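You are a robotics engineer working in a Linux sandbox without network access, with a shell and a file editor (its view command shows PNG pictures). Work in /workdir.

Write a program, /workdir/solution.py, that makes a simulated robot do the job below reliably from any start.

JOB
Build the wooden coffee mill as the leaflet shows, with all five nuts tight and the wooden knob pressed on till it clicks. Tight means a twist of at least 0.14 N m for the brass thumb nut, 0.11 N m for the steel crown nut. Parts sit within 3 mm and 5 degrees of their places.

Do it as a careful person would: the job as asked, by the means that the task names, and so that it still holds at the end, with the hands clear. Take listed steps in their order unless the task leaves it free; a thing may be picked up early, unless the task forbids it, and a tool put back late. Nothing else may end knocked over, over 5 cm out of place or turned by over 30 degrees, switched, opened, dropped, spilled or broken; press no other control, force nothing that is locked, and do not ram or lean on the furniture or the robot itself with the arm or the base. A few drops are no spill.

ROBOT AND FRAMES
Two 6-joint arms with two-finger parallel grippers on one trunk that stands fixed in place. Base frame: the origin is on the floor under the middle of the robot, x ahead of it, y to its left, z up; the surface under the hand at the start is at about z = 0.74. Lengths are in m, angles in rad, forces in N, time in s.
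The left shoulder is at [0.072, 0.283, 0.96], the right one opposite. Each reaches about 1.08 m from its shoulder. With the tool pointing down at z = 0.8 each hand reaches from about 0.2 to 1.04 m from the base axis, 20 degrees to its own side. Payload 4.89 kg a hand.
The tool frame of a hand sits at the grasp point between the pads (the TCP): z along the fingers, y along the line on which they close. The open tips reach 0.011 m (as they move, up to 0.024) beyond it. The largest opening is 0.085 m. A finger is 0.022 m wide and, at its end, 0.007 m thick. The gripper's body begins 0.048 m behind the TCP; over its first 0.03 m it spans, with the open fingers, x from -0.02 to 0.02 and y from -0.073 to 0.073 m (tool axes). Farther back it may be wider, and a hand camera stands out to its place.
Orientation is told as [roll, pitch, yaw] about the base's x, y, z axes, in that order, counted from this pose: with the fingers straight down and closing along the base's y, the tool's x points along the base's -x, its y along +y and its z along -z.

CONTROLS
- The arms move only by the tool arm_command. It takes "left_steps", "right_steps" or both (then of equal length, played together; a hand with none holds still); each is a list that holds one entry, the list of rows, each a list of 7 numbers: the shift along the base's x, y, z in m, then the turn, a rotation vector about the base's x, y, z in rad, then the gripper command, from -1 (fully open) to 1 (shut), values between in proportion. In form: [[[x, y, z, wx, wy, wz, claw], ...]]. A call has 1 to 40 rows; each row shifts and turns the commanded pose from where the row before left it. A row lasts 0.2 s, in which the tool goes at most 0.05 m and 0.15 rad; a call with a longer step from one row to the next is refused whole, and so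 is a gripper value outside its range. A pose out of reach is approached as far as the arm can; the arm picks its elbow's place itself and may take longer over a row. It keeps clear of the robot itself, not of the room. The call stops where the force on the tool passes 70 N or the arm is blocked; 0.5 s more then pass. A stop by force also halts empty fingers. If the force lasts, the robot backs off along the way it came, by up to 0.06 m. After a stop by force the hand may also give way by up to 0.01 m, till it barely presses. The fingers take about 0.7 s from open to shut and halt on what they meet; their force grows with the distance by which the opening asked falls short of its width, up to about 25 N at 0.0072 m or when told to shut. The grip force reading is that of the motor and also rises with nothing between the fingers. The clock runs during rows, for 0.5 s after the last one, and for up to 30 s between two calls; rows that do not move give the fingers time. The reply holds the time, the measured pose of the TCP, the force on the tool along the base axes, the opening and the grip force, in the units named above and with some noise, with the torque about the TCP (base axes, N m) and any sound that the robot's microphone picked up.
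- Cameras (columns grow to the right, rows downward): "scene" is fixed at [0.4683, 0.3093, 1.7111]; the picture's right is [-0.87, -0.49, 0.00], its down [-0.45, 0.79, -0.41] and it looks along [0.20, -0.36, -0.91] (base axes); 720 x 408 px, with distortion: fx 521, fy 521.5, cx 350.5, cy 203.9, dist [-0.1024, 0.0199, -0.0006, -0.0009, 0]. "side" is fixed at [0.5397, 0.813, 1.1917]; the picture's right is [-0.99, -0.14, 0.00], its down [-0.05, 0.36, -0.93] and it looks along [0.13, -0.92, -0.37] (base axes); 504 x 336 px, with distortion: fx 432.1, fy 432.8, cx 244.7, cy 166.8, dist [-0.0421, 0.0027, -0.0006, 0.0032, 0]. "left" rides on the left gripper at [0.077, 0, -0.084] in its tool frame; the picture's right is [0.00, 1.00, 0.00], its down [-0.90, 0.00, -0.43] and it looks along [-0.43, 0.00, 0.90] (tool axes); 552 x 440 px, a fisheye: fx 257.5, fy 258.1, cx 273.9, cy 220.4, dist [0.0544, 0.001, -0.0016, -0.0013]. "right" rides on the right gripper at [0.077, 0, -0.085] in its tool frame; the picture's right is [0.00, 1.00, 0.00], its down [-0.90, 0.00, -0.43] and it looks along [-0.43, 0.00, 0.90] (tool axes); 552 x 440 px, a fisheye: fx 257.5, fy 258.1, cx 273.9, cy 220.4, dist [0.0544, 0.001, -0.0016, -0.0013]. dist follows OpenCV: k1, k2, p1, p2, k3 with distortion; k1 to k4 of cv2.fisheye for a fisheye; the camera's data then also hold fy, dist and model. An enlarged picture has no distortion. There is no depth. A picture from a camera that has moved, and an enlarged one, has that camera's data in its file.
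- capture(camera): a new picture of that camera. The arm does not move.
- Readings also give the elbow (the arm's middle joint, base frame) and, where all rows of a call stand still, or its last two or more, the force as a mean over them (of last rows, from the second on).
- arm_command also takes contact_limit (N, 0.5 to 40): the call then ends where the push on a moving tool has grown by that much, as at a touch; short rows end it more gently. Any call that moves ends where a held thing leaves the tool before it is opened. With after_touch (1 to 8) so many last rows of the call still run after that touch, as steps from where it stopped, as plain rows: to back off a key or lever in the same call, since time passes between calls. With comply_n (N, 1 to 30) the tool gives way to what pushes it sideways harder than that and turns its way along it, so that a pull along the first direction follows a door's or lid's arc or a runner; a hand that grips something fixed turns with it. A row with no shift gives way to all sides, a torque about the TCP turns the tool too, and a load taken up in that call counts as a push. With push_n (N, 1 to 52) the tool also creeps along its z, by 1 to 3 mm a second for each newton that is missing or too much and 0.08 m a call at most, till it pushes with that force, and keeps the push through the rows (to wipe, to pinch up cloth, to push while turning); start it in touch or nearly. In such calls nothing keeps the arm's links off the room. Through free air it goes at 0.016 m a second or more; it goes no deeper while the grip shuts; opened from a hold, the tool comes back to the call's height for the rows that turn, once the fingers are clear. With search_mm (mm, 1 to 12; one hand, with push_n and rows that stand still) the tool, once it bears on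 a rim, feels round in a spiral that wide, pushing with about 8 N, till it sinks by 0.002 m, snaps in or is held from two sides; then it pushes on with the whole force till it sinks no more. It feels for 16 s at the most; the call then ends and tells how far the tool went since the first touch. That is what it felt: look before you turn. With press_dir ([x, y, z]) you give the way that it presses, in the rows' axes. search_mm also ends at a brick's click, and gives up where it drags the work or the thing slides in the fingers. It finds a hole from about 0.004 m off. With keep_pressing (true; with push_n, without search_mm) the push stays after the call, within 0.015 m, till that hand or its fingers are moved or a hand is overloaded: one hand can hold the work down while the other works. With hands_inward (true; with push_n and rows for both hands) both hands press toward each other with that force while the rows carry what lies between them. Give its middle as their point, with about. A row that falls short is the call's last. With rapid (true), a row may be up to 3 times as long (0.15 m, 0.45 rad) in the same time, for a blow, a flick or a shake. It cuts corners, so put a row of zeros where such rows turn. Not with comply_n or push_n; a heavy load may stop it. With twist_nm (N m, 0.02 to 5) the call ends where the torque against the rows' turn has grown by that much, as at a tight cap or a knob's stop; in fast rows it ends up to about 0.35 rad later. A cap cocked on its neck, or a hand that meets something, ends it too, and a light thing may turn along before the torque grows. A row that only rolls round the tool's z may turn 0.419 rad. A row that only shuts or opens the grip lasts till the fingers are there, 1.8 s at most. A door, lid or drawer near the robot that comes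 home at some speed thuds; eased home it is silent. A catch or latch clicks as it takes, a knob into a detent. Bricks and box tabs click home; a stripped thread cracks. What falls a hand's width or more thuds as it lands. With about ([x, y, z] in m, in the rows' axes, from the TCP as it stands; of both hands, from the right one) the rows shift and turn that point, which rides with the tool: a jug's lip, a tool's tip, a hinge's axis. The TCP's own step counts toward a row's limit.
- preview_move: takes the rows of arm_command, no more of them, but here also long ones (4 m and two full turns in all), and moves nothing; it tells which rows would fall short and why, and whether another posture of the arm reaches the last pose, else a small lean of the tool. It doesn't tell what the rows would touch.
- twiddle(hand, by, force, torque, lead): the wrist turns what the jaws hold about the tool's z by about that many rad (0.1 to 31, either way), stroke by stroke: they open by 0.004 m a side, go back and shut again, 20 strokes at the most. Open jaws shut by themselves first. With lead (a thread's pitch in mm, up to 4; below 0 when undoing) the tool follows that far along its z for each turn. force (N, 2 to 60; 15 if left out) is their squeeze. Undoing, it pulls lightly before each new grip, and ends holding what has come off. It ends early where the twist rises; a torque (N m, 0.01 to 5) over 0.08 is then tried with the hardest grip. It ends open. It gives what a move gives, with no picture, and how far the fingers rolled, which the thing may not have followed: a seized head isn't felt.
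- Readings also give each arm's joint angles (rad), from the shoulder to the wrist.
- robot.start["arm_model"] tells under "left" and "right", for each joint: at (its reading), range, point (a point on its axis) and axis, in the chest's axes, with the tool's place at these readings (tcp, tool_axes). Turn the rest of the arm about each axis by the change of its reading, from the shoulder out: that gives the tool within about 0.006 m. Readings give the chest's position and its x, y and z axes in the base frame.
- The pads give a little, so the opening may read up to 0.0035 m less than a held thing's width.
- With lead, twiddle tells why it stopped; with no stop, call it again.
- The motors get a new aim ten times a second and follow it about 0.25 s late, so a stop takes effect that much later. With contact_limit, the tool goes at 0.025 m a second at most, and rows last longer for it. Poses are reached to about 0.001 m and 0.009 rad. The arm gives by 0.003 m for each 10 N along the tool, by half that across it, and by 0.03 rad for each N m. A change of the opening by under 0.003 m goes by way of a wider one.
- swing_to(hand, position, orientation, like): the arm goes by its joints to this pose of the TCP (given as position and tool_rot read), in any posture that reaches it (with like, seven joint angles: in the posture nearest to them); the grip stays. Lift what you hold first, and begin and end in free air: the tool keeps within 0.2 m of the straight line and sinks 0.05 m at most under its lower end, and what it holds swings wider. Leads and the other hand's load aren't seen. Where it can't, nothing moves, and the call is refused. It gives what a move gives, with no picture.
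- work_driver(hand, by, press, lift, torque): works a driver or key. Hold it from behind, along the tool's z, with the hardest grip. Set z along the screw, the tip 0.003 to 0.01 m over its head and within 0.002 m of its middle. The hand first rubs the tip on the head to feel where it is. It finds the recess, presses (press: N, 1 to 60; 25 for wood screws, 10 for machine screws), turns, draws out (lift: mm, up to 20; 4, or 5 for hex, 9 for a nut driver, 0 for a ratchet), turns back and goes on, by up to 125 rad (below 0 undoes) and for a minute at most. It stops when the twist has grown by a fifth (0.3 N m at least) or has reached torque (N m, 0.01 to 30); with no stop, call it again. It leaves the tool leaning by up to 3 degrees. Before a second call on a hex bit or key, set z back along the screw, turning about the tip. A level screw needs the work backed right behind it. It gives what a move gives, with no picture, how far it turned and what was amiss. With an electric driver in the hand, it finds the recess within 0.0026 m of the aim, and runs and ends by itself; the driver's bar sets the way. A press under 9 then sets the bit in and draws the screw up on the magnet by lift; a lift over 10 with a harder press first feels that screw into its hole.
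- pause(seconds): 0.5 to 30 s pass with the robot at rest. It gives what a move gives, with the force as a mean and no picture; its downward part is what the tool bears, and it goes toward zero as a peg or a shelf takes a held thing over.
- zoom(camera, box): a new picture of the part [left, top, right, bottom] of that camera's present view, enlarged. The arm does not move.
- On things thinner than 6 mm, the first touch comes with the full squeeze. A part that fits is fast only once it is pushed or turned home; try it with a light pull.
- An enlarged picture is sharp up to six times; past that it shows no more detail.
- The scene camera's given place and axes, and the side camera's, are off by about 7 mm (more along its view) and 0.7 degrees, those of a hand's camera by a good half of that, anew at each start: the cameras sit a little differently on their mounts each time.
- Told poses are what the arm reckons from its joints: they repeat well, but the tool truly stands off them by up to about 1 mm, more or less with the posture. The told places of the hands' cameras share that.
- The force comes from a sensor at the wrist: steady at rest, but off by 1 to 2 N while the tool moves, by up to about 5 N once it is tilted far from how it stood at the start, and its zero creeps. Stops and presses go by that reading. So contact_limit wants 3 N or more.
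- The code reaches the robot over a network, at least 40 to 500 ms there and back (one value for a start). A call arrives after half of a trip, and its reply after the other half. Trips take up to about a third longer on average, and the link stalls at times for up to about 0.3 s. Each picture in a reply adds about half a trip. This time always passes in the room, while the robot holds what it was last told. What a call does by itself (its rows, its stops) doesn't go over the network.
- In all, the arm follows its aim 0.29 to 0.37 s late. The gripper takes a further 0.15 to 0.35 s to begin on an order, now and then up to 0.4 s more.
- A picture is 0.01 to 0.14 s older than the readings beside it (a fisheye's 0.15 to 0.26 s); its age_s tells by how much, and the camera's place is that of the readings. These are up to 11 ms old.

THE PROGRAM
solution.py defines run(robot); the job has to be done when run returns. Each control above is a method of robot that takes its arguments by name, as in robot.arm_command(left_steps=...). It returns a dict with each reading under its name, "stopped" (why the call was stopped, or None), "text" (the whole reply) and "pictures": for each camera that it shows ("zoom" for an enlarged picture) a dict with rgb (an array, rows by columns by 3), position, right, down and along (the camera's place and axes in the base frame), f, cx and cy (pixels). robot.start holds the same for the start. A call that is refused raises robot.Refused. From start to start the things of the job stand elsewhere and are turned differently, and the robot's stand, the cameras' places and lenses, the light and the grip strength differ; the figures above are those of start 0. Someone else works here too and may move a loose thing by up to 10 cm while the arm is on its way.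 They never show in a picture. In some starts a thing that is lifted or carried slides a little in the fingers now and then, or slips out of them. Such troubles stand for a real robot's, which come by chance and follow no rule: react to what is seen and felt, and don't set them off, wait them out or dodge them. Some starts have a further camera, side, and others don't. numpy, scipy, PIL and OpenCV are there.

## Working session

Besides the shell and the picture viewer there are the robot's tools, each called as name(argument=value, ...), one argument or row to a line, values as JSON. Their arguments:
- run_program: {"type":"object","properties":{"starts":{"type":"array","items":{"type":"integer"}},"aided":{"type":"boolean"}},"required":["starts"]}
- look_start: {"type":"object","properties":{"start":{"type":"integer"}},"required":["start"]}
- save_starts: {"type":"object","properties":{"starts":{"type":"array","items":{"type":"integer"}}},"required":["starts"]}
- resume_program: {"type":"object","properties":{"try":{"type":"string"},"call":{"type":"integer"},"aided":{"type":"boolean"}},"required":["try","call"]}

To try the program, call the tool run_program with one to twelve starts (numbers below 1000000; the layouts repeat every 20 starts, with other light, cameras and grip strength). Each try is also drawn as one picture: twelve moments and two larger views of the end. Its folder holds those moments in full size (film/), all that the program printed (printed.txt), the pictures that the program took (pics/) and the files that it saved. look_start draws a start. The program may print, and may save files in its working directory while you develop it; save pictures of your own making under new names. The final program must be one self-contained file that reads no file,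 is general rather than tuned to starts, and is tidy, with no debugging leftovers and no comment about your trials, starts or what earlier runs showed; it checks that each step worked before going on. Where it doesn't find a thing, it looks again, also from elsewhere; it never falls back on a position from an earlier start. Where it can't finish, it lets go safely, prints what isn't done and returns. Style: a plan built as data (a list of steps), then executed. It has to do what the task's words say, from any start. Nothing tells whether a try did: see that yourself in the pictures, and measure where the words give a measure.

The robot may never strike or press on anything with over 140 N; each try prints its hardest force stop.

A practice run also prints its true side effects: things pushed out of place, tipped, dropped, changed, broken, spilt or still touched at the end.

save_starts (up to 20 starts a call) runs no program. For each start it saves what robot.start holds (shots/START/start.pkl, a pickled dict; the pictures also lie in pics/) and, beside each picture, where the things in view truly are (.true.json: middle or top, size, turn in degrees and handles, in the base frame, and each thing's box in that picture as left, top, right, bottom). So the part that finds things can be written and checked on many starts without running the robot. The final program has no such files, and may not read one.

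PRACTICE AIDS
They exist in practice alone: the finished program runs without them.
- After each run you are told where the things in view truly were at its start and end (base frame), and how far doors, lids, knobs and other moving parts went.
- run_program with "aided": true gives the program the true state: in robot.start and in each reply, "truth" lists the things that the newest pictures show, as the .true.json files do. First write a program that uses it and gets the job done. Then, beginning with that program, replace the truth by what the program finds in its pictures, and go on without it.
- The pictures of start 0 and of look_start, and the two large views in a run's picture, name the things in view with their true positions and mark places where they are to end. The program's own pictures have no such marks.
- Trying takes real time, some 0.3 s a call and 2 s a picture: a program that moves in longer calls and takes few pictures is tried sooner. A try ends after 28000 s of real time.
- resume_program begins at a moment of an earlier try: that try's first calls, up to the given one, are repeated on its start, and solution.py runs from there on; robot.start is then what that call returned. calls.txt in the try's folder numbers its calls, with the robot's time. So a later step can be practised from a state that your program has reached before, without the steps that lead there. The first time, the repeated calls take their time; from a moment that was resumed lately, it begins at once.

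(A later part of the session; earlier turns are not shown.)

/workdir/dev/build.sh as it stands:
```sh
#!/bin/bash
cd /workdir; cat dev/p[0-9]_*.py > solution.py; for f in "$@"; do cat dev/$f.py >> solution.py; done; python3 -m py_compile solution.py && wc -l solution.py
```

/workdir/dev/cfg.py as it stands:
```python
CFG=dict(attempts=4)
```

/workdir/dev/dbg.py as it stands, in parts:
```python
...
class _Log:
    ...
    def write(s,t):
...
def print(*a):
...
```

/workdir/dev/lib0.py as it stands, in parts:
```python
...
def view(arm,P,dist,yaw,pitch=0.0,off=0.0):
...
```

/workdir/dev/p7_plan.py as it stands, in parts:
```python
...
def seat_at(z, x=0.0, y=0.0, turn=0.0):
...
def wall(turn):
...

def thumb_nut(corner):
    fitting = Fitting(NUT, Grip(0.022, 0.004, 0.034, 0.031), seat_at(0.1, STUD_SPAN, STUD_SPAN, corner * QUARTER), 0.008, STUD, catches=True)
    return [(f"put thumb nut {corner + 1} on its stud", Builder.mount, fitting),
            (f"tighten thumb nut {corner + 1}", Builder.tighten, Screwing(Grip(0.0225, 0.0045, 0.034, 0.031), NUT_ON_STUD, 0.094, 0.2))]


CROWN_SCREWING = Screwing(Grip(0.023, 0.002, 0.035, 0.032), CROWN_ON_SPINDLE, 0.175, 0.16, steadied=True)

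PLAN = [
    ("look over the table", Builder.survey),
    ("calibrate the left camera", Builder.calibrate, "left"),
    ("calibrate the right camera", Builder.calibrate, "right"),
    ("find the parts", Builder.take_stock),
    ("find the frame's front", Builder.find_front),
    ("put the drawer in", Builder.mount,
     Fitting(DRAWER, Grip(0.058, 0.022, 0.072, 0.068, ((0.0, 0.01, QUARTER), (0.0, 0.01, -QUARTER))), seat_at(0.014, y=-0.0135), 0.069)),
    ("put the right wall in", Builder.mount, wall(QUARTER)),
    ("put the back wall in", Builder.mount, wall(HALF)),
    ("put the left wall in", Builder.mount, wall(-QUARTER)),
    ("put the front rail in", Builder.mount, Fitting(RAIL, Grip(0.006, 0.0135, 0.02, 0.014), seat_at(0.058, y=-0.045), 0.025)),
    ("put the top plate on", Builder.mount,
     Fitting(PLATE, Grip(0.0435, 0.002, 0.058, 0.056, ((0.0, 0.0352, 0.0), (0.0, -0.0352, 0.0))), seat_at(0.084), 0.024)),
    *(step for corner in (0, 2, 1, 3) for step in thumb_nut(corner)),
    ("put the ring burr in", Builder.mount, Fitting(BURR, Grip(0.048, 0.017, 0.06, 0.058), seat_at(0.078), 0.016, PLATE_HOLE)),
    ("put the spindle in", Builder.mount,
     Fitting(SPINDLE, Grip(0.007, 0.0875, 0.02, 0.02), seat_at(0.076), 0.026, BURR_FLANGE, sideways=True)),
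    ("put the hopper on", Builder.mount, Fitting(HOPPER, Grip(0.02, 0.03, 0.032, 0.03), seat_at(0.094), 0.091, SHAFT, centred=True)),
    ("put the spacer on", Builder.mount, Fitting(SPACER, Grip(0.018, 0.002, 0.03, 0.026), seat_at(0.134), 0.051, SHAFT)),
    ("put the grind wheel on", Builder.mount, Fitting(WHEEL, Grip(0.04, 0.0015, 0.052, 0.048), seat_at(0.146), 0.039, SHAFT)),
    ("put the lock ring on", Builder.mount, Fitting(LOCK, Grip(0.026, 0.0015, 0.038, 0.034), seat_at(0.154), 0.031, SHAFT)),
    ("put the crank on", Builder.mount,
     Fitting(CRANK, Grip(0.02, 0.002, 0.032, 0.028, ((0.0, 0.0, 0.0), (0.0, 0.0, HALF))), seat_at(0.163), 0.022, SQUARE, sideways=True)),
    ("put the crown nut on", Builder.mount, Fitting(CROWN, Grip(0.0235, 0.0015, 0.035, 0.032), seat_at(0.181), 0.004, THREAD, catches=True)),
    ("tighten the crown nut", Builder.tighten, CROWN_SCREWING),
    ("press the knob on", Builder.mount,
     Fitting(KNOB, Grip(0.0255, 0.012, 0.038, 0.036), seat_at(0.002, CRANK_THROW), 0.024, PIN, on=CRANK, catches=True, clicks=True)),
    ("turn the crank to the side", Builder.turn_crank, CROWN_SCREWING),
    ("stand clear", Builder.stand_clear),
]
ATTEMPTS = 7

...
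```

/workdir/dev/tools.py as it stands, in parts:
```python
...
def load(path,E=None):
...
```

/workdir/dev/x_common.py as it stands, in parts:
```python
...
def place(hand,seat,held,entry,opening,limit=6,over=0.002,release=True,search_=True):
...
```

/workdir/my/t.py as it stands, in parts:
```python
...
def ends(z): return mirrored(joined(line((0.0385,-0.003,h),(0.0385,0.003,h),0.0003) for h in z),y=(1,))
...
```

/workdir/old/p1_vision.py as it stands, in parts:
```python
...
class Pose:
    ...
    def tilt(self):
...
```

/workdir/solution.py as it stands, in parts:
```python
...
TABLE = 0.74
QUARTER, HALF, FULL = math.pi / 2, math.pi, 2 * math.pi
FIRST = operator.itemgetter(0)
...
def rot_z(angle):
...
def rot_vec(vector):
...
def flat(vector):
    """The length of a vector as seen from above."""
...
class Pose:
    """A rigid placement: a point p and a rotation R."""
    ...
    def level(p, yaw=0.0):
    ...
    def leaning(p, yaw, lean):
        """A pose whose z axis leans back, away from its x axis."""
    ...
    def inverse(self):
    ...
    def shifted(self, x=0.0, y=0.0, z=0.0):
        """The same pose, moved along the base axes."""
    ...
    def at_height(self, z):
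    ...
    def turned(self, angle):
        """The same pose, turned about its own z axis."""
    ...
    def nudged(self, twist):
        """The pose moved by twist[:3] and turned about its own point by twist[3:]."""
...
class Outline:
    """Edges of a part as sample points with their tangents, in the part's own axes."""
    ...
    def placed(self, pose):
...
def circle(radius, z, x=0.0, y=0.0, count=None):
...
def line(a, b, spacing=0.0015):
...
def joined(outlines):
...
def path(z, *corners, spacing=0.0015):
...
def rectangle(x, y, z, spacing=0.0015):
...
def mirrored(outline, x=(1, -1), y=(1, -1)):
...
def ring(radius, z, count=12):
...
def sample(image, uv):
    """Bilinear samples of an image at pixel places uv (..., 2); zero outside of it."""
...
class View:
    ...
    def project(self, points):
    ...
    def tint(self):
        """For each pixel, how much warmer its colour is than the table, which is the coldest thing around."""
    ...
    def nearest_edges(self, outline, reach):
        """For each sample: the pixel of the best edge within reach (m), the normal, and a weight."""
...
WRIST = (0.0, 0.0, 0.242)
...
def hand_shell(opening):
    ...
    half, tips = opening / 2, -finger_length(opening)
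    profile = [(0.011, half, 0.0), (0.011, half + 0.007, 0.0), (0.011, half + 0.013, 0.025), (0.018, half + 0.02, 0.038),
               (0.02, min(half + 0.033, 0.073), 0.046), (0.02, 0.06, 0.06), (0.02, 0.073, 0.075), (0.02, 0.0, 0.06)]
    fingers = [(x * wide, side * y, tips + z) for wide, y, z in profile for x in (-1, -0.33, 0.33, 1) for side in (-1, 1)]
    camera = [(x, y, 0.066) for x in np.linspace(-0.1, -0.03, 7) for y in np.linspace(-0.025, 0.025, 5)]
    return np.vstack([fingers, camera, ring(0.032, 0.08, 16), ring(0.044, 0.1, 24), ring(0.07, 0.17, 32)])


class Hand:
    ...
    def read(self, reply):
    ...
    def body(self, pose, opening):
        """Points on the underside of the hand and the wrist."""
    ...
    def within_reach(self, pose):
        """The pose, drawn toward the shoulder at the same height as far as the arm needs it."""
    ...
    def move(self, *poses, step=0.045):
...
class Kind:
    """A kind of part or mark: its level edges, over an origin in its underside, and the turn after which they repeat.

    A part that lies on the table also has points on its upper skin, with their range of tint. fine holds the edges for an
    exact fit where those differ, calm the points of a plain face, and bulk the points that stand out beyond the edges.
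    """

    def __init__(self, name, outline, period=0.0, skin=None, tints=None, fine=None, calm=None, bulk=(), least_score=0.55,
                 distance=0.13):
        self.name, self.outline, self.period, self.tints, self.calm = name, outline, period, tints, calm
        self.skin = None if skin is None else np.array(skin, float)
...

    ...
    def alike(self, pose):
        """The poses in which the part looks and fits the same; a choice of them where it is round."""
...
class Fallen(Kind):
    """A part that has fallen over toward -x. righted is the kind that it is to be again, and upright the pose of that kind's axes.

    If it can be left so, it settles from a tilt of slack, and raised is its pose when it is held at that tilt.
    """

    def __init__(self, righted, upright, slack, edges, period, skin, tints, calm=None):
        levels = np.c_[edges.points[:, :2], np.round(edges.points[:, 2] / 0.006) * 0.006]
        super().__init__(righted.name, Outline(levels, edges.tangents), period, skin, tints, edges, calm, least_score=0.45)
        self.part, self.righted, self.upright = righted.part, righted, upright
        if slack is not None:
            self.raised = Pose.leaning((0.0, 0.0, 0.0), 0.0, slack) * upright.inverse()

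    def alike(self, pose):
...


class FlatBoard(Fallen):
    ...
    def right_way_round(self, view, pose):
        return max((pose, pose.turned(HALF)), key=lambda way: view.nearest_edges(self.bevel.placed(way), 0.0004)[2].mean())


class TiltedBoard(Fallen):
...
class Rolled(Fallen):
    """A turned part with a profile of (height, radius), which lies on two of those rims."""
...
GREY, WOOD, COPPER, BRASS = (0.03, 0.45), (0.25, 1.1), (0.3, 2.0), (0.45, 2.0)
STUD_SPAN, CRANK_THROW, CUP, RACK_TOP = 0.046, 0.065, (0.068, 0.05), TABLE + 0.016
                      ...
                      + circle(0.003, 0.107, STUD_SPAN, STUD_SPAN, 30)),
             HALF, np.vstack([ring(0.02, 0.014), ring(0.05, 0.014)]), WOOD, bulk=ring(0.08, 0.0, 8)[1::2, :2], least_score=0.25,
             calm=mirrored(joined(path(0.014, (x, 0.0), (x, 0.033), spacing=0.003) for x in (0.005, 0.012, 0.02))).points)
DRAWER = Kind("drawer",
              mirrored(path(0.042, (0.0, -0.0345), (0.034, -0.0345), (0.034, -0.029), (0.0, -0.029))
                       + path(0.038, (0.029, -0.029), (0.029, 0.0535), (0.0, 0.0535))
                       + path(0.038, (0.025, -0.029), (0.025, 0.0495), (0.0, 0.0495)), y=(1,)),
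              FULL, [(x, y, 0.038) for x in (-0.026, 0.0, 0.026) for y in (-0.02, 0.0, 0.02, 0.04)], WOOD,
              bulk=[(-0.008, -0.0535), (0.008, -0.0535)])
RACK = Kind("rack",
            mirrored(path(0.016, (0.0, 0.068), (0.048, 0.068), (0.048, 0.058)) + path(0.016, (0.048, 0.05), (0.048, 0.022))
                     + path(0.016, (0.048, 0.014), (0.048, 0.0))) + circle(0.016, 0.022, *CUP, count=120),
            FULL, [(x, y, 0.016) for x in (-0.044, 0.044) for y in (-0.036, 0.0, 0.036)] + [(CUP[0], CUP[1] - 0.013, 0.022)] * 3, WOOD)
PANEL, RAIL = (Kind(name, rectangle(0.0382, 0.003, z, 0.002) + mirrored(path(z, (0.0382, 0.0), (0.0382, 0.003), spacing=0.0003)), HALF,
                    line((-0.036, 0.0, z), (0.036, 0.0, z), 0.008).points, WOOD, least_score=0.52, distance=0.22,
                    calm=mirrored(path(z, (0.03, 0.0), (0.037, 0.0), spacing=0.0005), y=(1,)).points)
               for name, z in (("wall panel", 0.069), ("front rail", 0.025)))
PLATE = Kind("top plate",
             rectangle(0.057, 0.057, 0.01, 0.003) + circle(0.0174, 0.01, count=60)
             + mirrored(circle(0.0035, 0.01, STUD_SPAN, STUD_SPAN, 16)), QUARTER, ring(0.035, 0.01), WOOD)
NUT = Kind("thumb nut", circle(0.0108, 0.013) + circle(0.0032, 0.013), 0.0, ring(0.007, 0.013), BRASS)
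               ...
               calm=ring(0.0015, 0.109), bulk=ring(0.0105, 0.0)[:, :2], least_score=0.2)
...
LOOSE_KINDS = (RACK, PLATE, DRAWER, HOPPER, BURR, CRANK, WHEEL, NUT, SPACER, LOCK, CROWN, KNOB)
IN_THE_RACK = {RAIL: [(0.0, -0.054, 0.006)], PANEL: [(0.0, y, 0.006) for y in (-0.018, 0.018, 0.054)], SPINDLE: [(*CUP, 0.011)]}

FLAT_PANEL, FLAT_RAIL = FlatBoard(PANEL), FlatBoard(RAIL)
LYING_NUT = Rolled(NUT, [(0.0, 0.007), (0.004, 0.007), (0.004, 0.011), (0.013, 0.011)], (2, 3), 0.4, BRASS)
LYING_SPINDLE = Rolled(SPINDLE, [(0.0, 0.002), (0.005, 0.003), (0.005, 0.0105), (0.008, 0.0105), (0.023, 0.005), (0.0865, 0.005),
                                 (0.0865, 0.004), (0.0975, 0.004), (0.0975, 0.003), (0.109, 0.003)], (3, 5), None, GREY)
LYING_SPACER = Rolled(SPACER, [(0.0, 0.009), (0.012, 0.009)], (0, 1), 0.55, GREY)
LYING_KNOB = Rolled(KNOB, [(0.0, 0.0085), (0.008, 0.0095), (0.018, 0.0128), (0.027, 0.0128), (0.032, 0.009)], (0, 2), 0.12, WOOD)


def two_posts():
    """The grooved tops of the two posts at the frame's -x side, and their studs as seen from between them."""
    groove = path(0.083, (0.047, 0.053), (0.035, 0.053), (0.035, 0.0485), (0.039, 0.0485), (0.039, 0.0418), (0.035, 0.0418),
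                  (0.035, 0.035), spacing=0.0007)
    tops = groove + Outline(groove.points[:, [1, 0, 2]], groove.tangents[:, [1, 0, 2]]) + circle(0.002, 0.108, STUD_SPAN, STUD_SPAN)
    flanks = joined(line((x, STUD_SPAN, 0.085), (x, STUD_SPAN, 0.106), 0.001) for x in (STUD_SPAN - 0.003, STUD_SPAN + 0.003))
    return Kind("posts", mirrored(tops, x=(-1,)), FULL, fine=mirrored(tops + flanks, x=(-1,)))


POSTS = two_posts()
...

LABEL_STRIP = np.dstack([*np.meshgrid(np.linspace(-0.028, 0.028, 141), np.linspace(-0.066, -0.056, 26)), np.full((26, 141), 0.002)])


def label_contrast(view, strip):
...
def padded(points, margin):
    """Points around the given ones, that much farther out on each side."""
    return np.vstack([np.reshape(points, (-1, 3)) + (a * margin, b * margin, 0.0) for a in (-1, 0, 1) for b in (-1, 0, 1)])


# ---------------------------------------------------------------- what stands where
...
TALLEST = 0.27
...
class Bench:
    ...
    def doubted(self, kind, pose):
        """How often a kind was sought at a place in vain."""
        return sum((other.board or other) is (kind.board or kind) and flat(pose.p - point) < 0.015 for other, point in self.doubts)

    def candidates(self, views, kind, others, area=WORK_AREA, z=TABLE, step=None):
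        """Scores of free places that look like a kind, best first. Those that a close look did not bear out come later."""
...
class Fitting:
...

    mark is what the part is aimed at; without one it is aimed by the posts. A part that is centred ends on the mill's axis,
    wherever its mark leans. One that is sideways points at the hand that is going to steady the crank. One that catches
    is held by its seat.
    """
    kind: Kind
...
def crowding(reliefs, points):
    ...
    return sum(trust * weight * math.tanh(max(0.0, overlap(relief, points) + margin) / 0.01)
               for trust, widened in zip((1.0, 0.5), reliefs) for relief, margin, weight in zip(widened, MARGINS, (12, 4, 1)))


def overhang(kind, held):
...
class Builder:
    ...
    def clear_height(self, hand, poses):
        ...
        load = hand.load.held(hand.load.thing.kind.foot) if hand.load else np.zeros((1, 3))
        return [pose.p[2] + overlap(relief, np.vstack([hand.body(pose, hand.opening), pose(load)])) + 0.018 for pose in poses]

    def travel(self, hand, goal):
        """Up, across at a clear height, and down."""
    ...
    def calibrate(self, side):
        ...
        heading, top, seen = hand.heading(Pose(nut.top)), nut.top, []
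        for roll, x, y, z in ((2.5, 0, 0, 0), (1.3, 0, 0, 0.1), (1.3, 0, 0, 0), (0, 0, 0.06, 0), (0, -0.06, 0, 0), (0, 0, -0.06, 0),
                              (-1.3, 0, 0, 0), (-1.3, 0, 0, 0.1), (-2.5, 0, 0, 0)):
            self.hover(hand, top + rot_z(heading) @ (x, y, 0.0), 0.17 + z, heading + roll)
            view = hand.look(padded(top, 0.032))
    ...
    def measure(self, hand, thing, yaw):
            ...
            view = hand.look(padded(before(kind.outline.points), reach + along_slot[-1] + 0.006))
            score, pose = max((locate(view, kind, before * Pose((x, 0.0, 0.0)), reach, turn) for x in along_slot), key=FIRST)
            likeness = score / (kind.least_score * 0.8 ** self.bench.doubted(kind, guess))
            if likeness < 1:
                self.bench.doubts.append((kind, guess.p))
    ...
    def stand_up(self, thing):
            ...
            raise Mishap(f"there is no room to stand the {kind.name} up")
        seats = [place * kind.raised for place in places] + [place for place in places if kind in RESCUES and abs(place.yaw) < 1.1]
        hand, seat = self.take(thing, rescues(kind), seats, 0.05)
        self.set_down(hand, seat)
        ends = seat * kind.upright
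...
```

```bash
cd /workdir; cat > /tmp/tidy.py <<'E'
import glob
R={}
def r(f,n,text,m=None): R[(f,n)]=(text.strip('\n'),m or n)
r(1,161,'''
        smooth = cv2.GaussianBlur(self.rgb.astype(np.float32), (0, 0), 1.5)
        self.warmth = np.log(smooth + 10.0) @ np.float32([1.0, -0.3, -0.7])''')
r(1,187,'''
            self._gradients[blur] = [cv2.Sobel(image, cv2.CV_32F, *order) * gain for order in ((1, 0), (0, 1))]''')
r(1,213,'''
        vertex = np.clip(0.5 * (before - after) / (before - 2 * peak + after - 1e-9), -1, 1)
        offset = steps[k] + (steps[1] - steps[0]) * vertex''')
r(2,30,'''
    profile = [(0.011, half, 0.0), (0.011, half + 0.007, 0.0), (0.011, half + 0.013, 0.025),
               (0.018, half + 0.02, 0.038), (0.02, min(half + 0.033, 0.073), 0.046), (0.02, 0.06, 0.06),
               (0.02, 0.073, 0.075), (0.02, 0.0, 0.06)]
    fingers = [(x * wide, side * y, tips + z)
               for wide, y, z in profile for x in (-1, -0.33, 0.33, 1) for side in (-1, 1)]''',32)
r(2,66,'''
        links = [pose(WRIST), -0.0997 * forward / np.linalg.norm(forward), self.sign * 0.1333 * across]
        return np.cumsum(links, axis=0)''')
r(2,97,'''

        def mix(ends, share):
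            return ends[0] + share * (ends[1] - ends[0])

        return [self.within_reach(Pose(mix((start.p, end.p), s), rot_z(mix(yaws, s)) @ rot_vec(mix(leans, s))))
                for s in shares]''',99)
R[(2,97)]=('\n'+R[(2,97)][0],99)
r(2,107,'''
            shift, turn = (np.linalg.norm(part, axis=1).max() for part in (legs[:, :3], legs[:, 3:]))
            length = 8 * max(shift / step, turn / 0.14)''')
r(2,153,'''
        """Works points that ride with the hand (in its axes) exactly over their places, against the joints' play."""''')
r(2,160,'''
            detour = np.r_[rot_z(2.4 * attempt) @ (0.003, 0.0, 0.0), 0.0, 0.0, 0.012 * (-1) ** attempt]
            self.move(aim.nudged(detour), aim)''')
r(3,8,'''
    A part that lies on the table also has points on its upper skin, with their range of tint. fine holds the edges for
    an exact fit where those differ, calm the points of a plain face, and bulk those that stand out beyond the edges.''',9)
r(3,12,'''
    def __init__(self, name, outline, period=0.0, skin=None, tints=None, fine=None, calm=None, bulk=(),
                 least_score=0.55, distance=0.13):''',13)
r(3,45,'''
    """A part that has fallen over toward -x.

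    righted is the kind that it is to be again, and upright the pose of that kind's axes. If it can be left so, it
    settles from a tilt of slack, and raised is its pose when it is held at that tilt.''',47)
r(3,52,'''
        super().__init__(righted.name, Outline(levels, edges.tangents), period, skin, tints, edges, calm,
                         least_score=0.45)''')
r(3,76,'''
        return max((pose, pose.turned(HALF)),
                   key=lambda way: view.nearest_edges(self.bevel.placed(way), 0.0004)[2].mean())''')
r(3,80,'''
    """A board that lies on something, and is to be laid flat or, if it is steep, stood up.

    middle is its pose beside that of a flat board.
    """''')
r(3,98,'''
        foot = (length / 2 * math.cos(tilt), 0.0, r0 * math.cos(tilt) - z0 * math.sin(tilt))
        upright = Pose.leaning(foot, 0.0, QUARTER - tilt)
        flanks = joined(line((0.0, a[1], a[0]), (0.0, b[1], b[0]), 0.001)
                        for a, b in zip(profile, profile[1:]) if b[0] > a[0])''',99)
r(3,114,'''
             HALF, np.vstack([ring(0.02, 0.014), ring(0.05, 0.014)]), WOOD,
             bulk=ring(0.08, 0.0, 8)[1::2, :2], least_score=0.25,
             calm=mirrored(joined(path(0.014, (x, 0.0), (x, 0.033), spacing=0.003)
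                                  for x in (0.005, 0.012, 0.02))).points)''',115)
r(3,123,'''
            mirrored(path(0.016, (0.0, 0.068), (0.048, 0.068), (0.048, 0.058))
                     + path(0.016, (0.048, 0.05), (0.048, 0.022)) + path(0.016, (0.048, 0.014), (0.048, 0.0)))
            + circle(0.016, 0.022, *CUP, count=120),
            FULL, [(x, y, 0.016) for x in (-0.044, 0.044) for y in (-0.036, 0.0, 0.036)]
            + [(CUP[0], CUP[1] - 0.013, 0.022)] * 3, WOOD)
PANEL, RAIL = (Kind(name,
                    rectangle(0.0382, 0.003, z, 0.002)
                    + mirrored(path(z, (0.0382, 0.0), (0.0382, 0.003), spacing=0.0003)),
                    HALF, line((-0.036, 0.0, z), (0.036, 0.0, z), 0.008).points, WOOD, least_score=0.52, distance=0.22,''',127)
r(3,155,'''
IN_THE_RACK = {RAIL: [(0.0, -0.054, 0.006)],
               PANEL: [(0.0, y, 0.006) for y in (-0.018, 0.018, 0.054)],
               SPINDLE: [(*CUP, 0.011)]}''')
r(3,159,'''
LYING_SPINDLE = Rolled(SPINDLE,
                       [(0.0, 0.002), (0.005, 0.003), (0.005, 0.0105), (0.008, 0.0105), (0.023, 0.005), (0.0865, 0.005),
                        (0.0865, 0.004), (0.0975, 0.004), (0.0975, 0.003), (0.109, 0.003)], (3, 5), None, GREY)''',160)
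r(3,162,'''
LYING_KNOB = Rolled(KNOB, [(0.0, 0.0085), (0.008, 0.0095), (0.018, 0.0128), (0.027, 0.0128), (0.032, 0.009)],
                    (0, 2), 0.12, WOOD)''')
r(3,167,'''
    groove = path(0.083, (0.047, 0.053), (0.035, 0.053), (0.035, 0.0485), (0.039, 0.0485), (0.039, 0.0418),
                  (0.035, 0.0418), (0.035, 0.035), spacing=0.0007)
    other_groove = Outline(groove.points[:, [1, 0, 2]], groove.tangents[:, [1, 0, 2]])
    tops = groove + other_groove + circle(0.002, 0.108, STUD_SPAN, STUD_SPAN)
    flanks = joined(line((x, STUD_SPAN, 0.085), (x, STUD_SPAN, 0.106), 0.001)
                    for x in (STUD_SPAN - 0.003, STUD_SPAN + 0.003))''',170)
r(4,6,'''
    """What the views show on a level grid at height z: edge directions (complex, doubled), tints and edge strengths."""''')
r(4,21,'''
            patch = warp @ [[1, 0, left], [0, 1, top], [0, 0, 1]]
            return cv2.warpPerspective(image, patch, (right - left, bottom - top),''')
r(4,51,'''
        unrest = level_maps(views, corner, shape, step, z + kind.calm[0, 2])[2]
        layers.append((unrest, kind.calm, -0.5 / len(kind.calm), 0))''')
r(4,55,'''
        fitting = np.interp(tint, (low - 0.1, low + 0.1, high, high + 0.2), (0, 1, 1, 0))
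        layers.append((fitting, kind.skin, 0.3 / len(kind.skin), 0))''')
r(4,96,'''
    """How a fallen board lies near a point: the share of its edges that bear it out, its kind, and its place."""
    quarters = [np.linspace(quarter, quarter + 1, 27) * QUARTER for quarter in range(4)]
    starts = [(score, pose * look.middle, look.edges)
              for look in board.slopes for z in (TABLE, RACK_TOP) for yaws in quarters
              for score, pose in search(views[:1], look, around(point, 0.03), z, 0.002, yaws)]''',98)
r(4,114,'''
    agreement = (sample(field, view.project(outline.points + shifts[:, None])) * wanted).sum((1, 2))
    scores = agreement - 12 * np.abs(shifts[:, 2])''')
r(4,120,'''
LABEL_STRIP = np.dstack([*np.meshgrid(np.linspace(-0.028, 0.028, 141), np.linspace(-0.066, -0.056, 26)),
                         np.full((26, 141), 0.002)])''')
r(4,132,'''
    return np.vstack([np.reshape(points, (-1, 3)) + (a * margin, b * margin, 0.0)
                      for a in (-1, 0, 1) for b in (-1, 0, 1)])''')
r(5,79,'''
        """Finds the mill and the loose parts, but for one that is astray. A large part rules out others under it."""''')
r(5,87,'''
            if wanted:
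                self.loose += [Thing(kind, pose) for _, pose in self.candidates(views, kind, others)[:wanted]]''')
r(5,108,'''
        """Where and how a part that is astray may lie: on the table or the plate, tilted on something, or in the rack.''')
r(5,130,'''
            boards = [other for other in things if other.kind.board and thing.kind.board]
            if not any(flat(thing.pose.p - other.pose.p) < 0.025 for other in boards):''')
r(5,141,'''
        return sum((other.board or other) is (kind.board or kind) and flat(pose.p - point) < 0.015
                   for other, point in self.doubts)''')
r(5,144,'''
        """Scores of free places that look like a kind, best first. Those that failed a close look come later."""''')
r(5,172,'''
        heights = np.where(floor, TABLE - 0.1, TABLE + np.minimum(0.015 + 1.7 * depth, TALLEST))
        self.clutter = mask * heights.astype(np.float32)''')
r(6,52,'''
    mark is what the part is aimed at; without one it is aimed by the posts. A part that is centred ends on the mill's
    axis, wherever its mark leans. One that is sideways points at the hand that is going to steady the crank. One that
    catches is held by its seat.''',54)
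r(6,97,'''
    stretch = max(hand.stretch(pose), hand.stretch(pose.shifted(z=rise)))
    roll = abs(hand.roll(pose)) + 0.6 * (1 - pose.R[2, 2])''')
r(6,110,'''
               for trust, widened in zip((1.0, 0.5), reliefs)
               for relief, margin, weight in zip(widened, MARGINS, (12, 4, 1)))''')
r(6,134,'''
        return [pose.p[2] + overlap(relief, np.vstack([hand.body(pose, hand.opening), pose(load)])) + 0.018
                for pose in poses]''')
r(6,194,'''
        mill = self.bench.mill.pose.p
        nut = min(self.bench.all_loose(NUT),
                  key=lambda nut: flat(nut.pose.p - hand.base) + 3 * max(0.0, 0.15 - flat(nut.pose.p - mill)))''',195)
r(6,198,'''
        for roll, x, y, z in ((2.5, 0, 0, 0), (1.3, 0, 0, 0.1), (1.3, 0, 0, 0), (0, 0, 0.06, 0), (0, -0.06, 0, 0),
                              (0, 0, -0.06, 0), (-1.3, 0, 0, 0), (-1.3, 0, 0, 0.1), (-2.5, 0, 0, 0)):''',199)
r(6,229,'''
            score, pose = max((locate(view, kind, before * Pose((x, 0.0, 0.0)), reach, turn) for x in along_slot),
                              key=FIRST)''')
r(6,248,'''
            yaws = guess.yaw + np.linspace(-0.1, 0.1, 9)
            score, pose = search(views, kind, around(guess.p, 0.012), guess.p[2], 0.001, yaws)[0]''')
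r(6,261,'''
        """Looks closely at the places where a part that is astray may lie, and settles on the one most like it."""''')
r(6,263,'''
        looks = [part] + [look for look in RESCUES if look.part is part]
        for thing in self.bench.suspects(views, part, looks, self.trail):''')
r(6,295,'''
        """Measures the mill, and then the mark under a thing's place, from above. Gives the pose that they ask for."""''')
r(6,328,'''
        """The hand, its grip and hold, the thing's axes and the seat that need least effort and leave most room.''')
r(6,356,'''
                cost, pose = min(((taking(hand, grip, way * hold), way) for way in kind.alike(thing.pose)), key=FIRST)
                cost += 2 * (lean > 0) + 8 * lean + 40 * overhang(kind, hold.inverse())
                options.append((cost + 0.4 * (hand is not self.worker), hand, grip, hold, pose))''',358)
r(6,430,'''
        seats = [place * kind.raised for place in places]
        seats += [place for place in places if kind in RESCUES and abs(place.yaw) < 1.1]''')
r(6,434,'''
        left = Thing(kind.righted, Pose.level(ends.p, ends.yaw)) if ends.R[2, 2] > 0.8 else Thing(kind, seat)
        self.bench.loose.insert(0, left)''')
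r(6,437,'''
        """Holds a flat board upright for the other hand; or first moves it as it lies, where it is easier to take."""''')
r(6,444,'''
        shown = [Pose.level(MEETING_POINT, side - 0.5 * hand.sign) for side in (QUARTER, -QUARTER)]
        goal = min((pose * hand.load.upright.inverse() for pose in shown), key=lambda pose: pose.R[0, 2])''',445)
r(6,454,'''
        """Takes a part up, after seeking and righting it if need be. Gives the hand, and the part as it is to sit."""''')
r(6,476,'''
        """Brings open fingers down to a pose, by feel where anything is near. They may stop short by the leeway."""''')
r(6,489,'''
        """How a picture shows a part shifted from its pose in the hand, and the share of its edges that bear it out."""''')
r(6,496,'''
        """Makes up for a part that has slid down or tipped, both from where it is due and where it was first seen."""''')
r(6,525,'''
            seated = thing.pose * hand.load.upright.inverse()
            hand.move(hand.aim.at_height(seated.p[2] + fitting.entry + 0.01), step=0.01)''')
r(6,560,'''
        """Pulls lightly at a part of some weight. If the mill comes along, the part is fast, and all is eased down."""''')
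r(6,614,'''
        """Measures a nut on its thread, and the crank if that is under it. Gives the hand's pose for turning it."""''')
r(6,666,'''
        """Turns the spindle by its crown nut till the crank points as in the leaflet, and back by half their play."""''')
r(6,692,'''
        """Leaves both hands empty and parked, whatever they were doing. A part that is still held is put back."""''')
for f in range(1,7):
    p=glob.glob(f'/workdir/bak3/p{f}_*.py')[0]; L=open(p).read().split('\n'); out=[]; i=1
    while i<=len(L):
        if (f,i) in R: t,m=R[(f,i)]; out.append(t); i=m+1
        else: out.append(L[i-1]); i+=1
    open(p.replace('bak3','dev'),'w').write('\n'.join(out))
E
python3 /tmp/tidy.py; python3 - <<'E'
p='/workdir/dev/p7_plan.py'; s=open('/workdir/bak3/p7_plan.py').read()
a=s.index('def thumb_nut'); b=s.index('ATTEMPTS = 7')
s=s[:a]+'''def thumb_nut(corner):
    seat = seat_at(0.1, STUD_SPAN, STUD_SPAN, corner * QUARTER)
    return [(f"put thumb nut {corner + 1} on its stud", Builder.mount,
             Fitting(NUT, Grip(0.022, 0.004, 0.034, 0.031), seat, 0.008, STUD, catches=True)),
            (f"tighten thumb nut {corner + 1}", Builder.tighten,
             Screwing(Grip(0.0225, 0.0045, 0.034, 0.031), NUT_ON_STUD, 0.094, 0.2))]


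CROWN_SCREWING = Screwing(Grip(0.023, 0.002, 0.035, 0.032), CROWN_ON_SPINDLE, 0.175, 0.16, steadied=True)

PLAN = [
    ("look over the table", Builder.survey),
    ("calibrate the left camera", Builder.calibrate, "left"),
    ("calibrate the right camera", Builder.calibrate, "right"),
    ("find the parts", Builder.take_stock),
    ("find the frame's front", Builder.find_front),
    ("put the drawer in", Builder.mount,
     Fitting(DRAWER, Grip(0.058, 0.022, 0.072, 0.068, ((0.0, 0.01, QUARTER), (0.0, 0.01, -QUARTER))),
             seat_at(0.014, y=-0.0135), 0.069)),
    ("put the right wall in", Builder.mount, wall(QUARTER)),
    ("put the back wall in", Builder.mount, wall(HALF)),
    ("put the left wall in", Builder.mount, wall(-QUARTER)),
    ("put the front rail in", Builder.mount,
     Fitting(RAIL, Grip(0.006, 0.0135, 0.02, 0.014), seat_at(0.058, y=-0.045), 0.025)),
    ("put the top plate on", Builder.mount,
     Fitting(PLATE, Grip(0.0435, 0.002, 0.058, 0.056, ((0.0, 0.0352, 0.0), (0.0, -0.0352, 0.0))),
             seat_at(0.084), 0.024)),
    *(step for corner in (0, 2, 1, 3) for step in thumb_nut(corner)),
    ("put the ring burr in", Builder.mount,
     Fitting(BURR, Grip(0.048, 0.017, 0.06, 0.058), seat_at(0.078), 0.016, PLATE_HOLE)),
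    ("put the spindle in", Builder.mount,
     Fitting(SPINDLE, Grip(0.007, 0.0875, 0.02, 0.02), seat_at(0.076), 0.026, BURR_FLANGE, sideways=True)),
    ("put the hopper on", Builder.mount,
     Fitting(HOPPER, Grip(0.02, 0.03, 0.032, 0.03), seat_at(0.094), 0.091, SHAFT, centred=True)),
    ("put the spacer on", Builder.mount,
     Fitting(SPACER, Grip(0.018, 0.002, 0.03, 0.026), seat_at(0.134), 0.051, SHAFT)),
    ("put the grind wheel on", Builder.mount,
     Fitting(WHEEL, Grip(0.04, 0.0015, 0.052, 0.048), seat_at(0.146), 0.039, SHAFT)),
    ("put the lock ring on", Builder.mount,
     Fitting(LOCK, Grip(0.026, 0.0015, 0.038, 0.034), seat_at(0.154), 0.031, SHAFT)),
    ("put the crank on", Builder.mount,
     Fitting(CRANK, Grip(0.02, 0.002, 0.032, 0.028, ((0.0, 0.0, 0.0), (0.0, 0.0, HALF))),
             seat_at(0.163), 0.022, SQUARE, sideways=True)),
    ("put the crown nut on", Builder.mount,
     Fitting(CROWN, Grip(0.0235, 0.0015, 0.035, 0.032), seat_at(0.181), 0.004, THREAD, catches=True)),
    ("tighten the crown nut", Builder.tighten, CROWN_SCREWING),
    ("press the knob on", Builder.mount,
     Fitting(KNOB, Grip(0.0255, 0.012, 0.038, 0.036), seat_at(0.002, CRANK_THROW), 0.024, PIN,
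             on=CRANK, catches=True, clicks=True)),
    ("turn the crank to the side", Builder.turn_crank, CROWN_SCREWING),
    ("stand clear", Builder.stand_clear),
]
'''+s[b:]
open(p,'w').write(s)
E
dev/build.sh; awk '{ if (length($0) > 120) print FNR":"length($0)":"$0 }' solution.py; diff <(python3 -c "
import ast;print(ast.unparse(ast.parse(open('bak3/solution_pre_tidy.py').read())))") <(python3 -c "
import ast;print(ast.unparse(ast.parse(open('solution.py').read())))") | grep -v '"""' | cut -c1-260
```

```text
1818 solution.py
157c157,158
<         self.warmth = np.log(cv2.GaussianBlur(self.rgb.astype(np.float32), (0, 0), 1.5) + 10.0) @ np.float32([1.0, -0.3, -0.7])
---
>         smooth = cv2.GaussianBlur(self.rgb.astype(np.float32), (0, 0), 1.5)
>         self.warmth = np.log(smooth + 10.0) @ np.float32([1.0, -0.3, -0.7])
182c183
<             self._gradients[blur] = (cv2.Sobel(image, cv2.CV_32F, 1, 0) * gain, cv2.Sobel(image, cv2.CV_32F, 0, 1) * gain)
---
>             self._gradients[blur] = [cv2.Sobel(image, cv2.CV_32F, *order) * gain for order in ((1, 0), (0, 1))]
208c209,210
<         offset = steps[k] + (steps[1] - steps[0]) * np.clip(0.5 * (before - after) / (before - 2 * peak + after - 1e-09), -1, 1)
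---
>         vertex = np.clip(0.5 * (before - after) / (before - 2 * peak + after - 1e-09), -1, 1)
>         offset = steps[k] + (steps[1] - steps[0]) * vertex
289c291,292
<         return np.cumsum([pose(WRIST), -0.0997 * forward / np.linalg.norm(forward), self.sign * 0.1333 * across], axis=0)
---
>         links = [pose(WRIST), -0.0997 * forward / np.linalg.norm(forward), self.sign * 0.1333 * across]
>         return np.cumsum(links, axis=0)
320c323,326
<         return [self.within_reach(Pose(start.p + s * (end.p - start.p), rot_z(yaws[0] + s * (yaws[1] - yaws[0])) @ rot_vec(leans[0] + s * (leans[1] - leans[0])))) for s in shares]
---
> 
>         def mix(ends, share):
>             return ends[0] + share * (ends[1] - ends[0])
>         return [self.within_reach(Pose(mix((start.p, end.p), s), rot_z(mix(yaws, s)) @ rot_vec(mix(leans, s)))) for s in shares]
328c334,335
<             length = 8 * max(np.linalg.norm(legs[:, :3], axis=1).max() / step, np.linalg.norm(legs[:, 3:], axis=1).max() / 0.14)
---
>             shift, turn = (np.linalg.norm(part, axis=1).max() for part in (legs[:, :3], legs[:, 3:]))
>             length = 8 * max(shift / step, turn / 0.14)
374c381
---
381c388,389
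<             self.move(aim.nudged(np.r_[rot_z(2.4 * attempt) @ (0.003, 0.0, 0.0), 0.0, 0.0, 0.012 * (-1) ** attempt]), aim)
---
>             detour = np.r_[rot_z(2.4 * attempt) @ (0.003, 0.0, 0.0), 0.0, 0.0, 0.012 * (-1) ** attempt]
>             self.move(aim.nudged(detour), aim)
415,416c423,424
<     A part that lies on the table also has points on its upper skin, with their range of tint. fine holds the edges for an
<     exact fit where those differ, calm the points of a plain face, and bulk the points that stand out beyond the edges.
---
>     A part that lies on the table also has points on its upper skin, with their range of tint. fine holds the edges for
>     an exact fit where those differ, calm the points of a plain face, and bulk those that stand out beyond the edges.
450c458
---
452c460,461
<     If it can be left so, it settles from a tilt of slack, and raised is its pose when it is held at that tilt.
---
>     righted is the kind that it is to be again, and upright the pose of that kind's axes. If it can be left so, it
>     settles from a tilt of slack, and raised is its pose when it is held at that tilt.
481c490,493
---
> 
>     middle is its pose beside that of a flat board.
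497c509,510
<         upright = Pose.leaning((length / 2 * math.cos(tilt), 0.0, r0 * math.cos(tilt) - z0 * math.sin(tilt)), 0.0, QUARTER - tilt)
---
>         foot = (length / 2 * math.cos(tilt), 0.0, r0 * math.cos(tilt) - z0 * math.sin(tilt))
>         upright = Pose.leaning(foot, 0.0, QUARTER - tilt)
532c545,546
<     tops = groove + Outline(groove.points[:, [1, 0, 2]], groove.tangents[:, [1, 0, 2]]) + circle(0.002, 0.108, STUD_SPAN, STUD_SPAN)
---
>     other_groove = Outline(groove.points[:, [1, 0, 2]], groove.tangents[:, [1, 0, 2]])
>     tops = groove + other_groove + circle(0.002, 0.108, STUD_SPAN, STUD_SPAN)
552c566
---
567c581,582
<             return cv2.warpPerspective(image, warp @ [[1, 0, left], [0, 1, top], [0, 0, 1]], (right - left, bottom - top), flags=cv2.INTER_LINEAR | cv2.WARP_INVERSE_MAP, borderMode=cv2.BORDER_REPLICATE)
---
>             patch = warp @ [[1, 0, left], [0, 1, top], [0, 0, 1]]
>             return cv2.warpPerspective(image, patch, (right - left, bottom - top), flags=cv2.INTER_LINEAR | cv2.WARP_INVERSE_MAP, borderMode=cv2.BORDER_REPLICATE)
594c609,610
<         layers.append((level_maps(views, corner, shape, step, z + kind.calm[0, 2])[2], kind.calm, -0.5 / len(kind.calm), 0))
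---
>         unrest = level_maps(views, corner, shape, step, z + kind.calm[0, 2])[2]
>         layers.append((unrest, kind.calm, -0.5 / len(kind.calm), 0))
598c614,615
<         layers.append((np.interp(tint, (low - 0.1, low + 0.1, high, high + 0.2), (0, 1, 1, 0)), kind.skin, 0.3 / len(kind.skin), 0))
---
>         fitting = np.interp(tint, (low - 0.1, low + 0.1, high, high + 0.2), (0, 1, 1, 0))
>         layers.append((fitting, kind.skin, 0.3 / len(kind.skin), 0))
636,637c653,655
<     starts = [(score, pose * look.middle, look.edges) for look in board.slopes for z in (TABLE, RACK_TOP) for quarter in range(4) for score, pose in search(views[:1], look, around(point, 0.03), z, 0.002, np.linspace(quarter, quarter + 1, 27) * QUARTER)]
---
>     quarters = [np.linspace(quarter, quarter + 1, 27) * QUARTER for quarter in range(4)]
>     starts = [(score, pose * look.middle, look.edges) for look in board.slopes for z in (TABLE, RACK_TOP) for yaws in quarters for score, pose in search(views[:1], look, around(point, 0.03), z, 0.002, yaws)]
651c669,670
<     scores = (sample(field, view.project(outline.points + shifts[:, None])) * wanted).sum((1, 2)) - 12 * np.abs(shifts[:, 2])
---
>     agreement = (sample(field, view.project(outline.points + shifts[:, None])) * wanted).sum((1, 2))
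>     scores = agreement - 12 * np.abs(shifts[:, 2])
733c752
---
741c760,761
<             self.loose += [Thing(kind, pose) for _, pose in self.candidates(views, kind, others)[:wanted]] if wanted else []
---
>             if wanted:
>                 self.loose += [Thing(kind, pose) for _, pose in self.candidates(views, kind, others)[:wanted]]
761c781
---
780c800,801
<             if not any((thing.kind.board and other.kind.board and (flat(thing.pose.p - other.pose.p) < 0.025) for other in things)):
---
>             boards = [other for other in things if other.kind.board and thing.kind.board]
>             if not any((flat(thing.pose.p - other.pose.p) < 0.025 for other in boards)):
794c815
---
821c842,843
<         self.clutter = mask * np.where(floor, TABLE - 0.1, TABLE + np.minimum(0.015 + 1.7 * depth, TALLEST)).astype(np.float32)
---
>         heights = np.where(floor, TABLE - 0.1, TABLE + np.minimum(0.015 + 1.7 * depth, TALLEST))
>         self.clutter = mask * heights.astype(np.float32)
882,884c904,906
<     mark is what the part is aimed at; without one it is aimed by the posts. A part that is centred ends on the mill's axis,
<     wherever its mark leans. One that is sideways points at the hand that is going to steady the crank. One that catches
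<     is held by its seat.
---
>     mark is what the part is aimed at; without one it is aimed by the posts. A part that is centred ends on the mill's
>     axis, wherever its mark leans. One that is sideways points at the hand that is going to steady the crank. One that
>     catches is held by its seat.
924c946,947
<     stretch, roll = (max(hand.stretch(pose), hand.stretch(pose.shifted(z=rise))), abs(hand.roll(pose)) + 0.6 * (1 - pose.R[2, 2]))
---
>     stretch = max(hand.stretch(pose), hand.stretch(pose.shifted(z=rise)))
>     roll = abs(hand.roll(pose)) + 0.6 * (1 - pose.R[2, 2])
1009c1032,1033
<         nut = min(self.bench.all_loose(NUT), key=lambda nut: flat(nut.pose.p - hand.base) + 3 * max(0.0, 0.15 - flat(nut.pose.p - self.bench.mill.pose.p)))
---
>         mill = self.bench.mill.pose.p
>         nut = min(self.bench.all_loose(NUT), key=lambda nut: flat(nut.pose.p - hand.base) + 3 * max(0.0, 0.15 - flat(nut.pose.p - mill)))
1059c1083,1084
<             score, pose = search(views, kind, around(guess.p, 0.012), guess.p[2], 0.001, guess.yaw + np.linspace(-0.1, 0.1, 9))[0]
---
>             yaws = guess.yaw + np.linspace(-0.1, 0.1, 9)
>             score, pose = search(views, kind, around(guess.p, 0.012), guess.p[2], 0.001, yaws)[0]
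1072c1097
---
1074c1099,1100
<         for thing in self.bench.suspects(views, part, [part] + [look for look in RESCUES if look.part is part], self.trail):
---
>         looks = [part] + [look for look in RESCUES if look.part is part]
>         for thing in self.bench.suspects(views, part, looks, self.trail):
1106c1132
---
1137c1163
---
1164,1166c1190,1192
<                 cost, pose = min(((taking(hand, grip, pose * hold), pose) for pose in kind.alike(thing.pose)), key=FIRST)
<                 cost += 2 * (lean > 0) + 8 * lean + 40 * overhang(kind, hold.inverse()) + 0.4 * (hand is not self.worker)
<                 options.append((cost, hand, grip, hold, pose))
---
>                 cost, pose = min(((taking(hand, grip, way * hold), way) for way in kind.alike(thing.pose)), key=FIRST)
>                 cost += 2 * (lean > 0) + 8 * lean + 40 * overhang(kind, hold.inverse())
>                 options.append((cost + 0.4 * (hand is not self.worker), hand, grip, hold, pose))
1238c1264,1265
<         seats = [place * kind.raised for place in places] + [place for place in places if kind in RESCUES and abs(place.yaw) < 1.1]
---
>         seats = [place * kind.raised for place in places]
>         seats += [place for place in places if kind in RESCUES and abs(place.yaw) < 1.1]
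1242c1269,1270
<         self.bench.loose.insert(0, Thing(kind.righted, Pose.level(ends.p, ends.yaw)) if ends.R[2, 2] > 0.8 else Thing(kind, seat))
---
>         left = Thing(kind.righted, Pose.level(ends.p, ends.yaw)) if ends.R[2, 2] > 0.8 else Thing(kind, seat)
>         self.bench.loose.insert(0, left)
1245c1273
---
1252c1280,1281
<         goal = min((Pose.level(MEETING_POINT, side - 0.5 * hand.sign) * hand.load.upright.inverse() for side in (QUARTER, -QUARTER)), key=lambda pose: pose.R[0, 2])
---
>         shown = [Pose.level(MEETING_POINT, side - 0.5 * hand.sign) for side in (QUARTER, -QUARTER)]
>         goal = min((pose * hand.load.upright.inverse() for pose in shown), key=lambda pose: pose.R[0, 2])
1261c1290
---
1283c1312
---
1296c1325
---
1303c1332
---
1331c1360,1361
<             hand.move(hand.aim.at_height((thing.pose * hand.load.upright.inverse()).p[2] + fitting.entry + 0.01), step=0.01)
---
>             seated = thing.pose * hand.load.upright.inverse()
>             hand.move(hand.aim.at_height(seated.p[2] + fitting.entry + 0.01), step=0.01)
1365c1395
---
1417c1447
---
1467c1497
---
1493c1523
---
1513,1514c1543,1544
<     fitting = Fitting(NUT, Grip(0.022, 0.004, 0.034, 0.031), seat_at(0.1, STUD_SPAN, STUD_SPAN, corner * QUARTER), 0.008, STUD, catches=True)
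<     return [(f'put thumb nut {corner + 1} on its stud', Builder.mount, fitting), (f'tighten thumb nut {corner + 1}', Builder.tighten, Screwing(Grip(0.0225, 0.0045, 0.034, 0.031), NUT_ON_STUD, 0.094, 0.2))]
---
>     seat = seat_at(0.1, STUD_SPAN, STUD_SPAN, corner * QUARTER)
>     return [(f'put thumb nut {corner + 1} on its stud', Builder.mount, Fitting(NUT, Grip(0.022, 0.004, 0.034, 0.031), seat, 0.008, STUD, catches=True)), (f'tighten thumb nut {corner + 1}', Builder.tighten, Screwing(Grip(0.0225, 0.0045, 0.034, 0.031), NUT_ON_
```

```bash
cd /workdir; python3 dev/mock.py 1 9 2>&1 | cut -c1-200; echo "CFG=dict(attempts=5)" > dev/cfg.py; dev/build.sh dbg cfg
```

```text
1 t=1297 calls=489 pics=145 rrrrrrrrrrrlrrrrrrr [('r', 0.0, 0.0, np.float64(1.6), np.float64(0.4), 'drawer'), ('r', 0.12, 0.6, np.float64(1.5), np.float64(0.5), 'wall panel'), ('r', 0.12, 0.6, np.floa
9 t=1278 calls=483 pics=145 llllllrlllllrrllllr [('l', 0.0, 0.0, np.float64(2.5), np.float64(0.1), 'top plate'), ('r', 0.4, 0.5, np.float64(0.1), np.float64(0.2), 'hopper')] ['the spindle in look off 
1963 solution.py
```

run_program(
  starts=[21],
)

```text
start 21: the program ran to its end; ended at 1841 s after 828 calls; force stops 0; side effects: bm crown is still touched; picture: runs/037_start21/film.png
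truly, at the start (base frame, m): mill frame middle [0.403, 0.008, 0.794], turned -88.0 degrees; grounds drawer middle [0.494, 0.202, 0.761], turned 62.0 degrees; mill wall panel middle [0.672, 0.223, 0.781], turned -90.0 degrees; mill wall panel middle [0.708, 0.223, 0.781], turned -90.0 degrees; mill wall panel middle [0.744, 0.223, 0.781], turned -90.0 degrees; mill front rail middle [0.636, 0.223, 0.759], turned -90.0 degrees; mill top plate middle [0.691, 0.012, 0.745], turned -90.0 degrees; steel ring burr middle [0.588, -0.003, 0.752], turned 161.0 degrees; burr spindle middle [0.74, 0.155, 0.806], turned -90.0 degrees; copper bean hopper middle [0.704, -0.163, 0.76], turned -94.0 degrees; steel spacer middle [0.425, -0.166, 0.746], turned 137.0 degrees; notched grind wheel middle [0.445, -0.233, 0.744], turned -170.0 degrees; black lock ring middle [0.408, -0.324, 0.744], turned -28.0 degrees; mill crank arm middle [0.547, -0.169, 0.753], turned -89.0 degrees; brass thumb nut middle [0.559, -0.073, 0.746], turned 138.0 degrees; brass thumb nut middle [0.5, -0.208, 0.746], turned -120.0 degrees
truly, at the end (base frame, m): mill frame middle [0.405, 0.009, 0.794], turned -90.0 degrees; grounds drawer middle [0.393, 0.009, 0.775], turned -90.0 degrees; mill wall panel middle [0.405, -0.036, 0.789], turned 0.0 degrees; mill wall panel middle [0.45, 0.009, 0.789], turned -90.0 degrees; mill wall panel middle [0.405, 0.054, 0.789], turned 0.0 degrees; mill front rail middle [0.36, 0.009, 0.811], turned -90.0 degrees; mill top plate middle [0.405, 0.008, 0.829], turned -90.0 degrees; steel ring burr middle [0.406, 0.008, 0.83], turned 162.0 degrees; burr spindle middle [0.407, 0.008, 0.871], turned -79.0 degrees; copper bean hopper middle [0.407, 0.008, 0.854],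 turned -90.0 degrees; steel spacer middle [0.407, 0.008, 0.88], turned 144.0 degrees; notched grind wheel middle [0.407, 0.008, 0.89], turned -156.0 degrees; black lock ring middle [0.408, 0.008, 0.898], turned 7.0 degrees; mill crank arm middle [0.415, -0.024, 0.914], turned -78.0 degrees; brass thumb nut middle [0.451, -0.037, 0.84], turned 135.0 degrees; brass thumb nut middle [0.359, -0.037, 0.84], turned -125.0 degrees
press the knob on: the knob is not where it was seen
press the knob on: the knob is not where it was seen
press the knob on: the fingers came down on something
press the knob on: the fingers did not close on the knob
press the knob on: the fingers came down on something
FAILED 28 press the knob on
drawer:l0.1 panel:l0.1 panel:l0.0 panel:l0.2 rail:l-0.2 plate:l0.1 nut:r-0.3 (38.2) nut:r0.1 (38.4) nut:r17.5! nut:r-1.6 (38.8) nut:r-0.1 (39.1) burr:r-0.3 spindle:l-0.3 hopper:r-0.1 spacer:r0.0 wheel:r0.0 ring:r0.1 crank:r-0.4 nut:l-0.1 (38.2)
real 2440 s, calls 828, sim 1807.6 06:13:12
```

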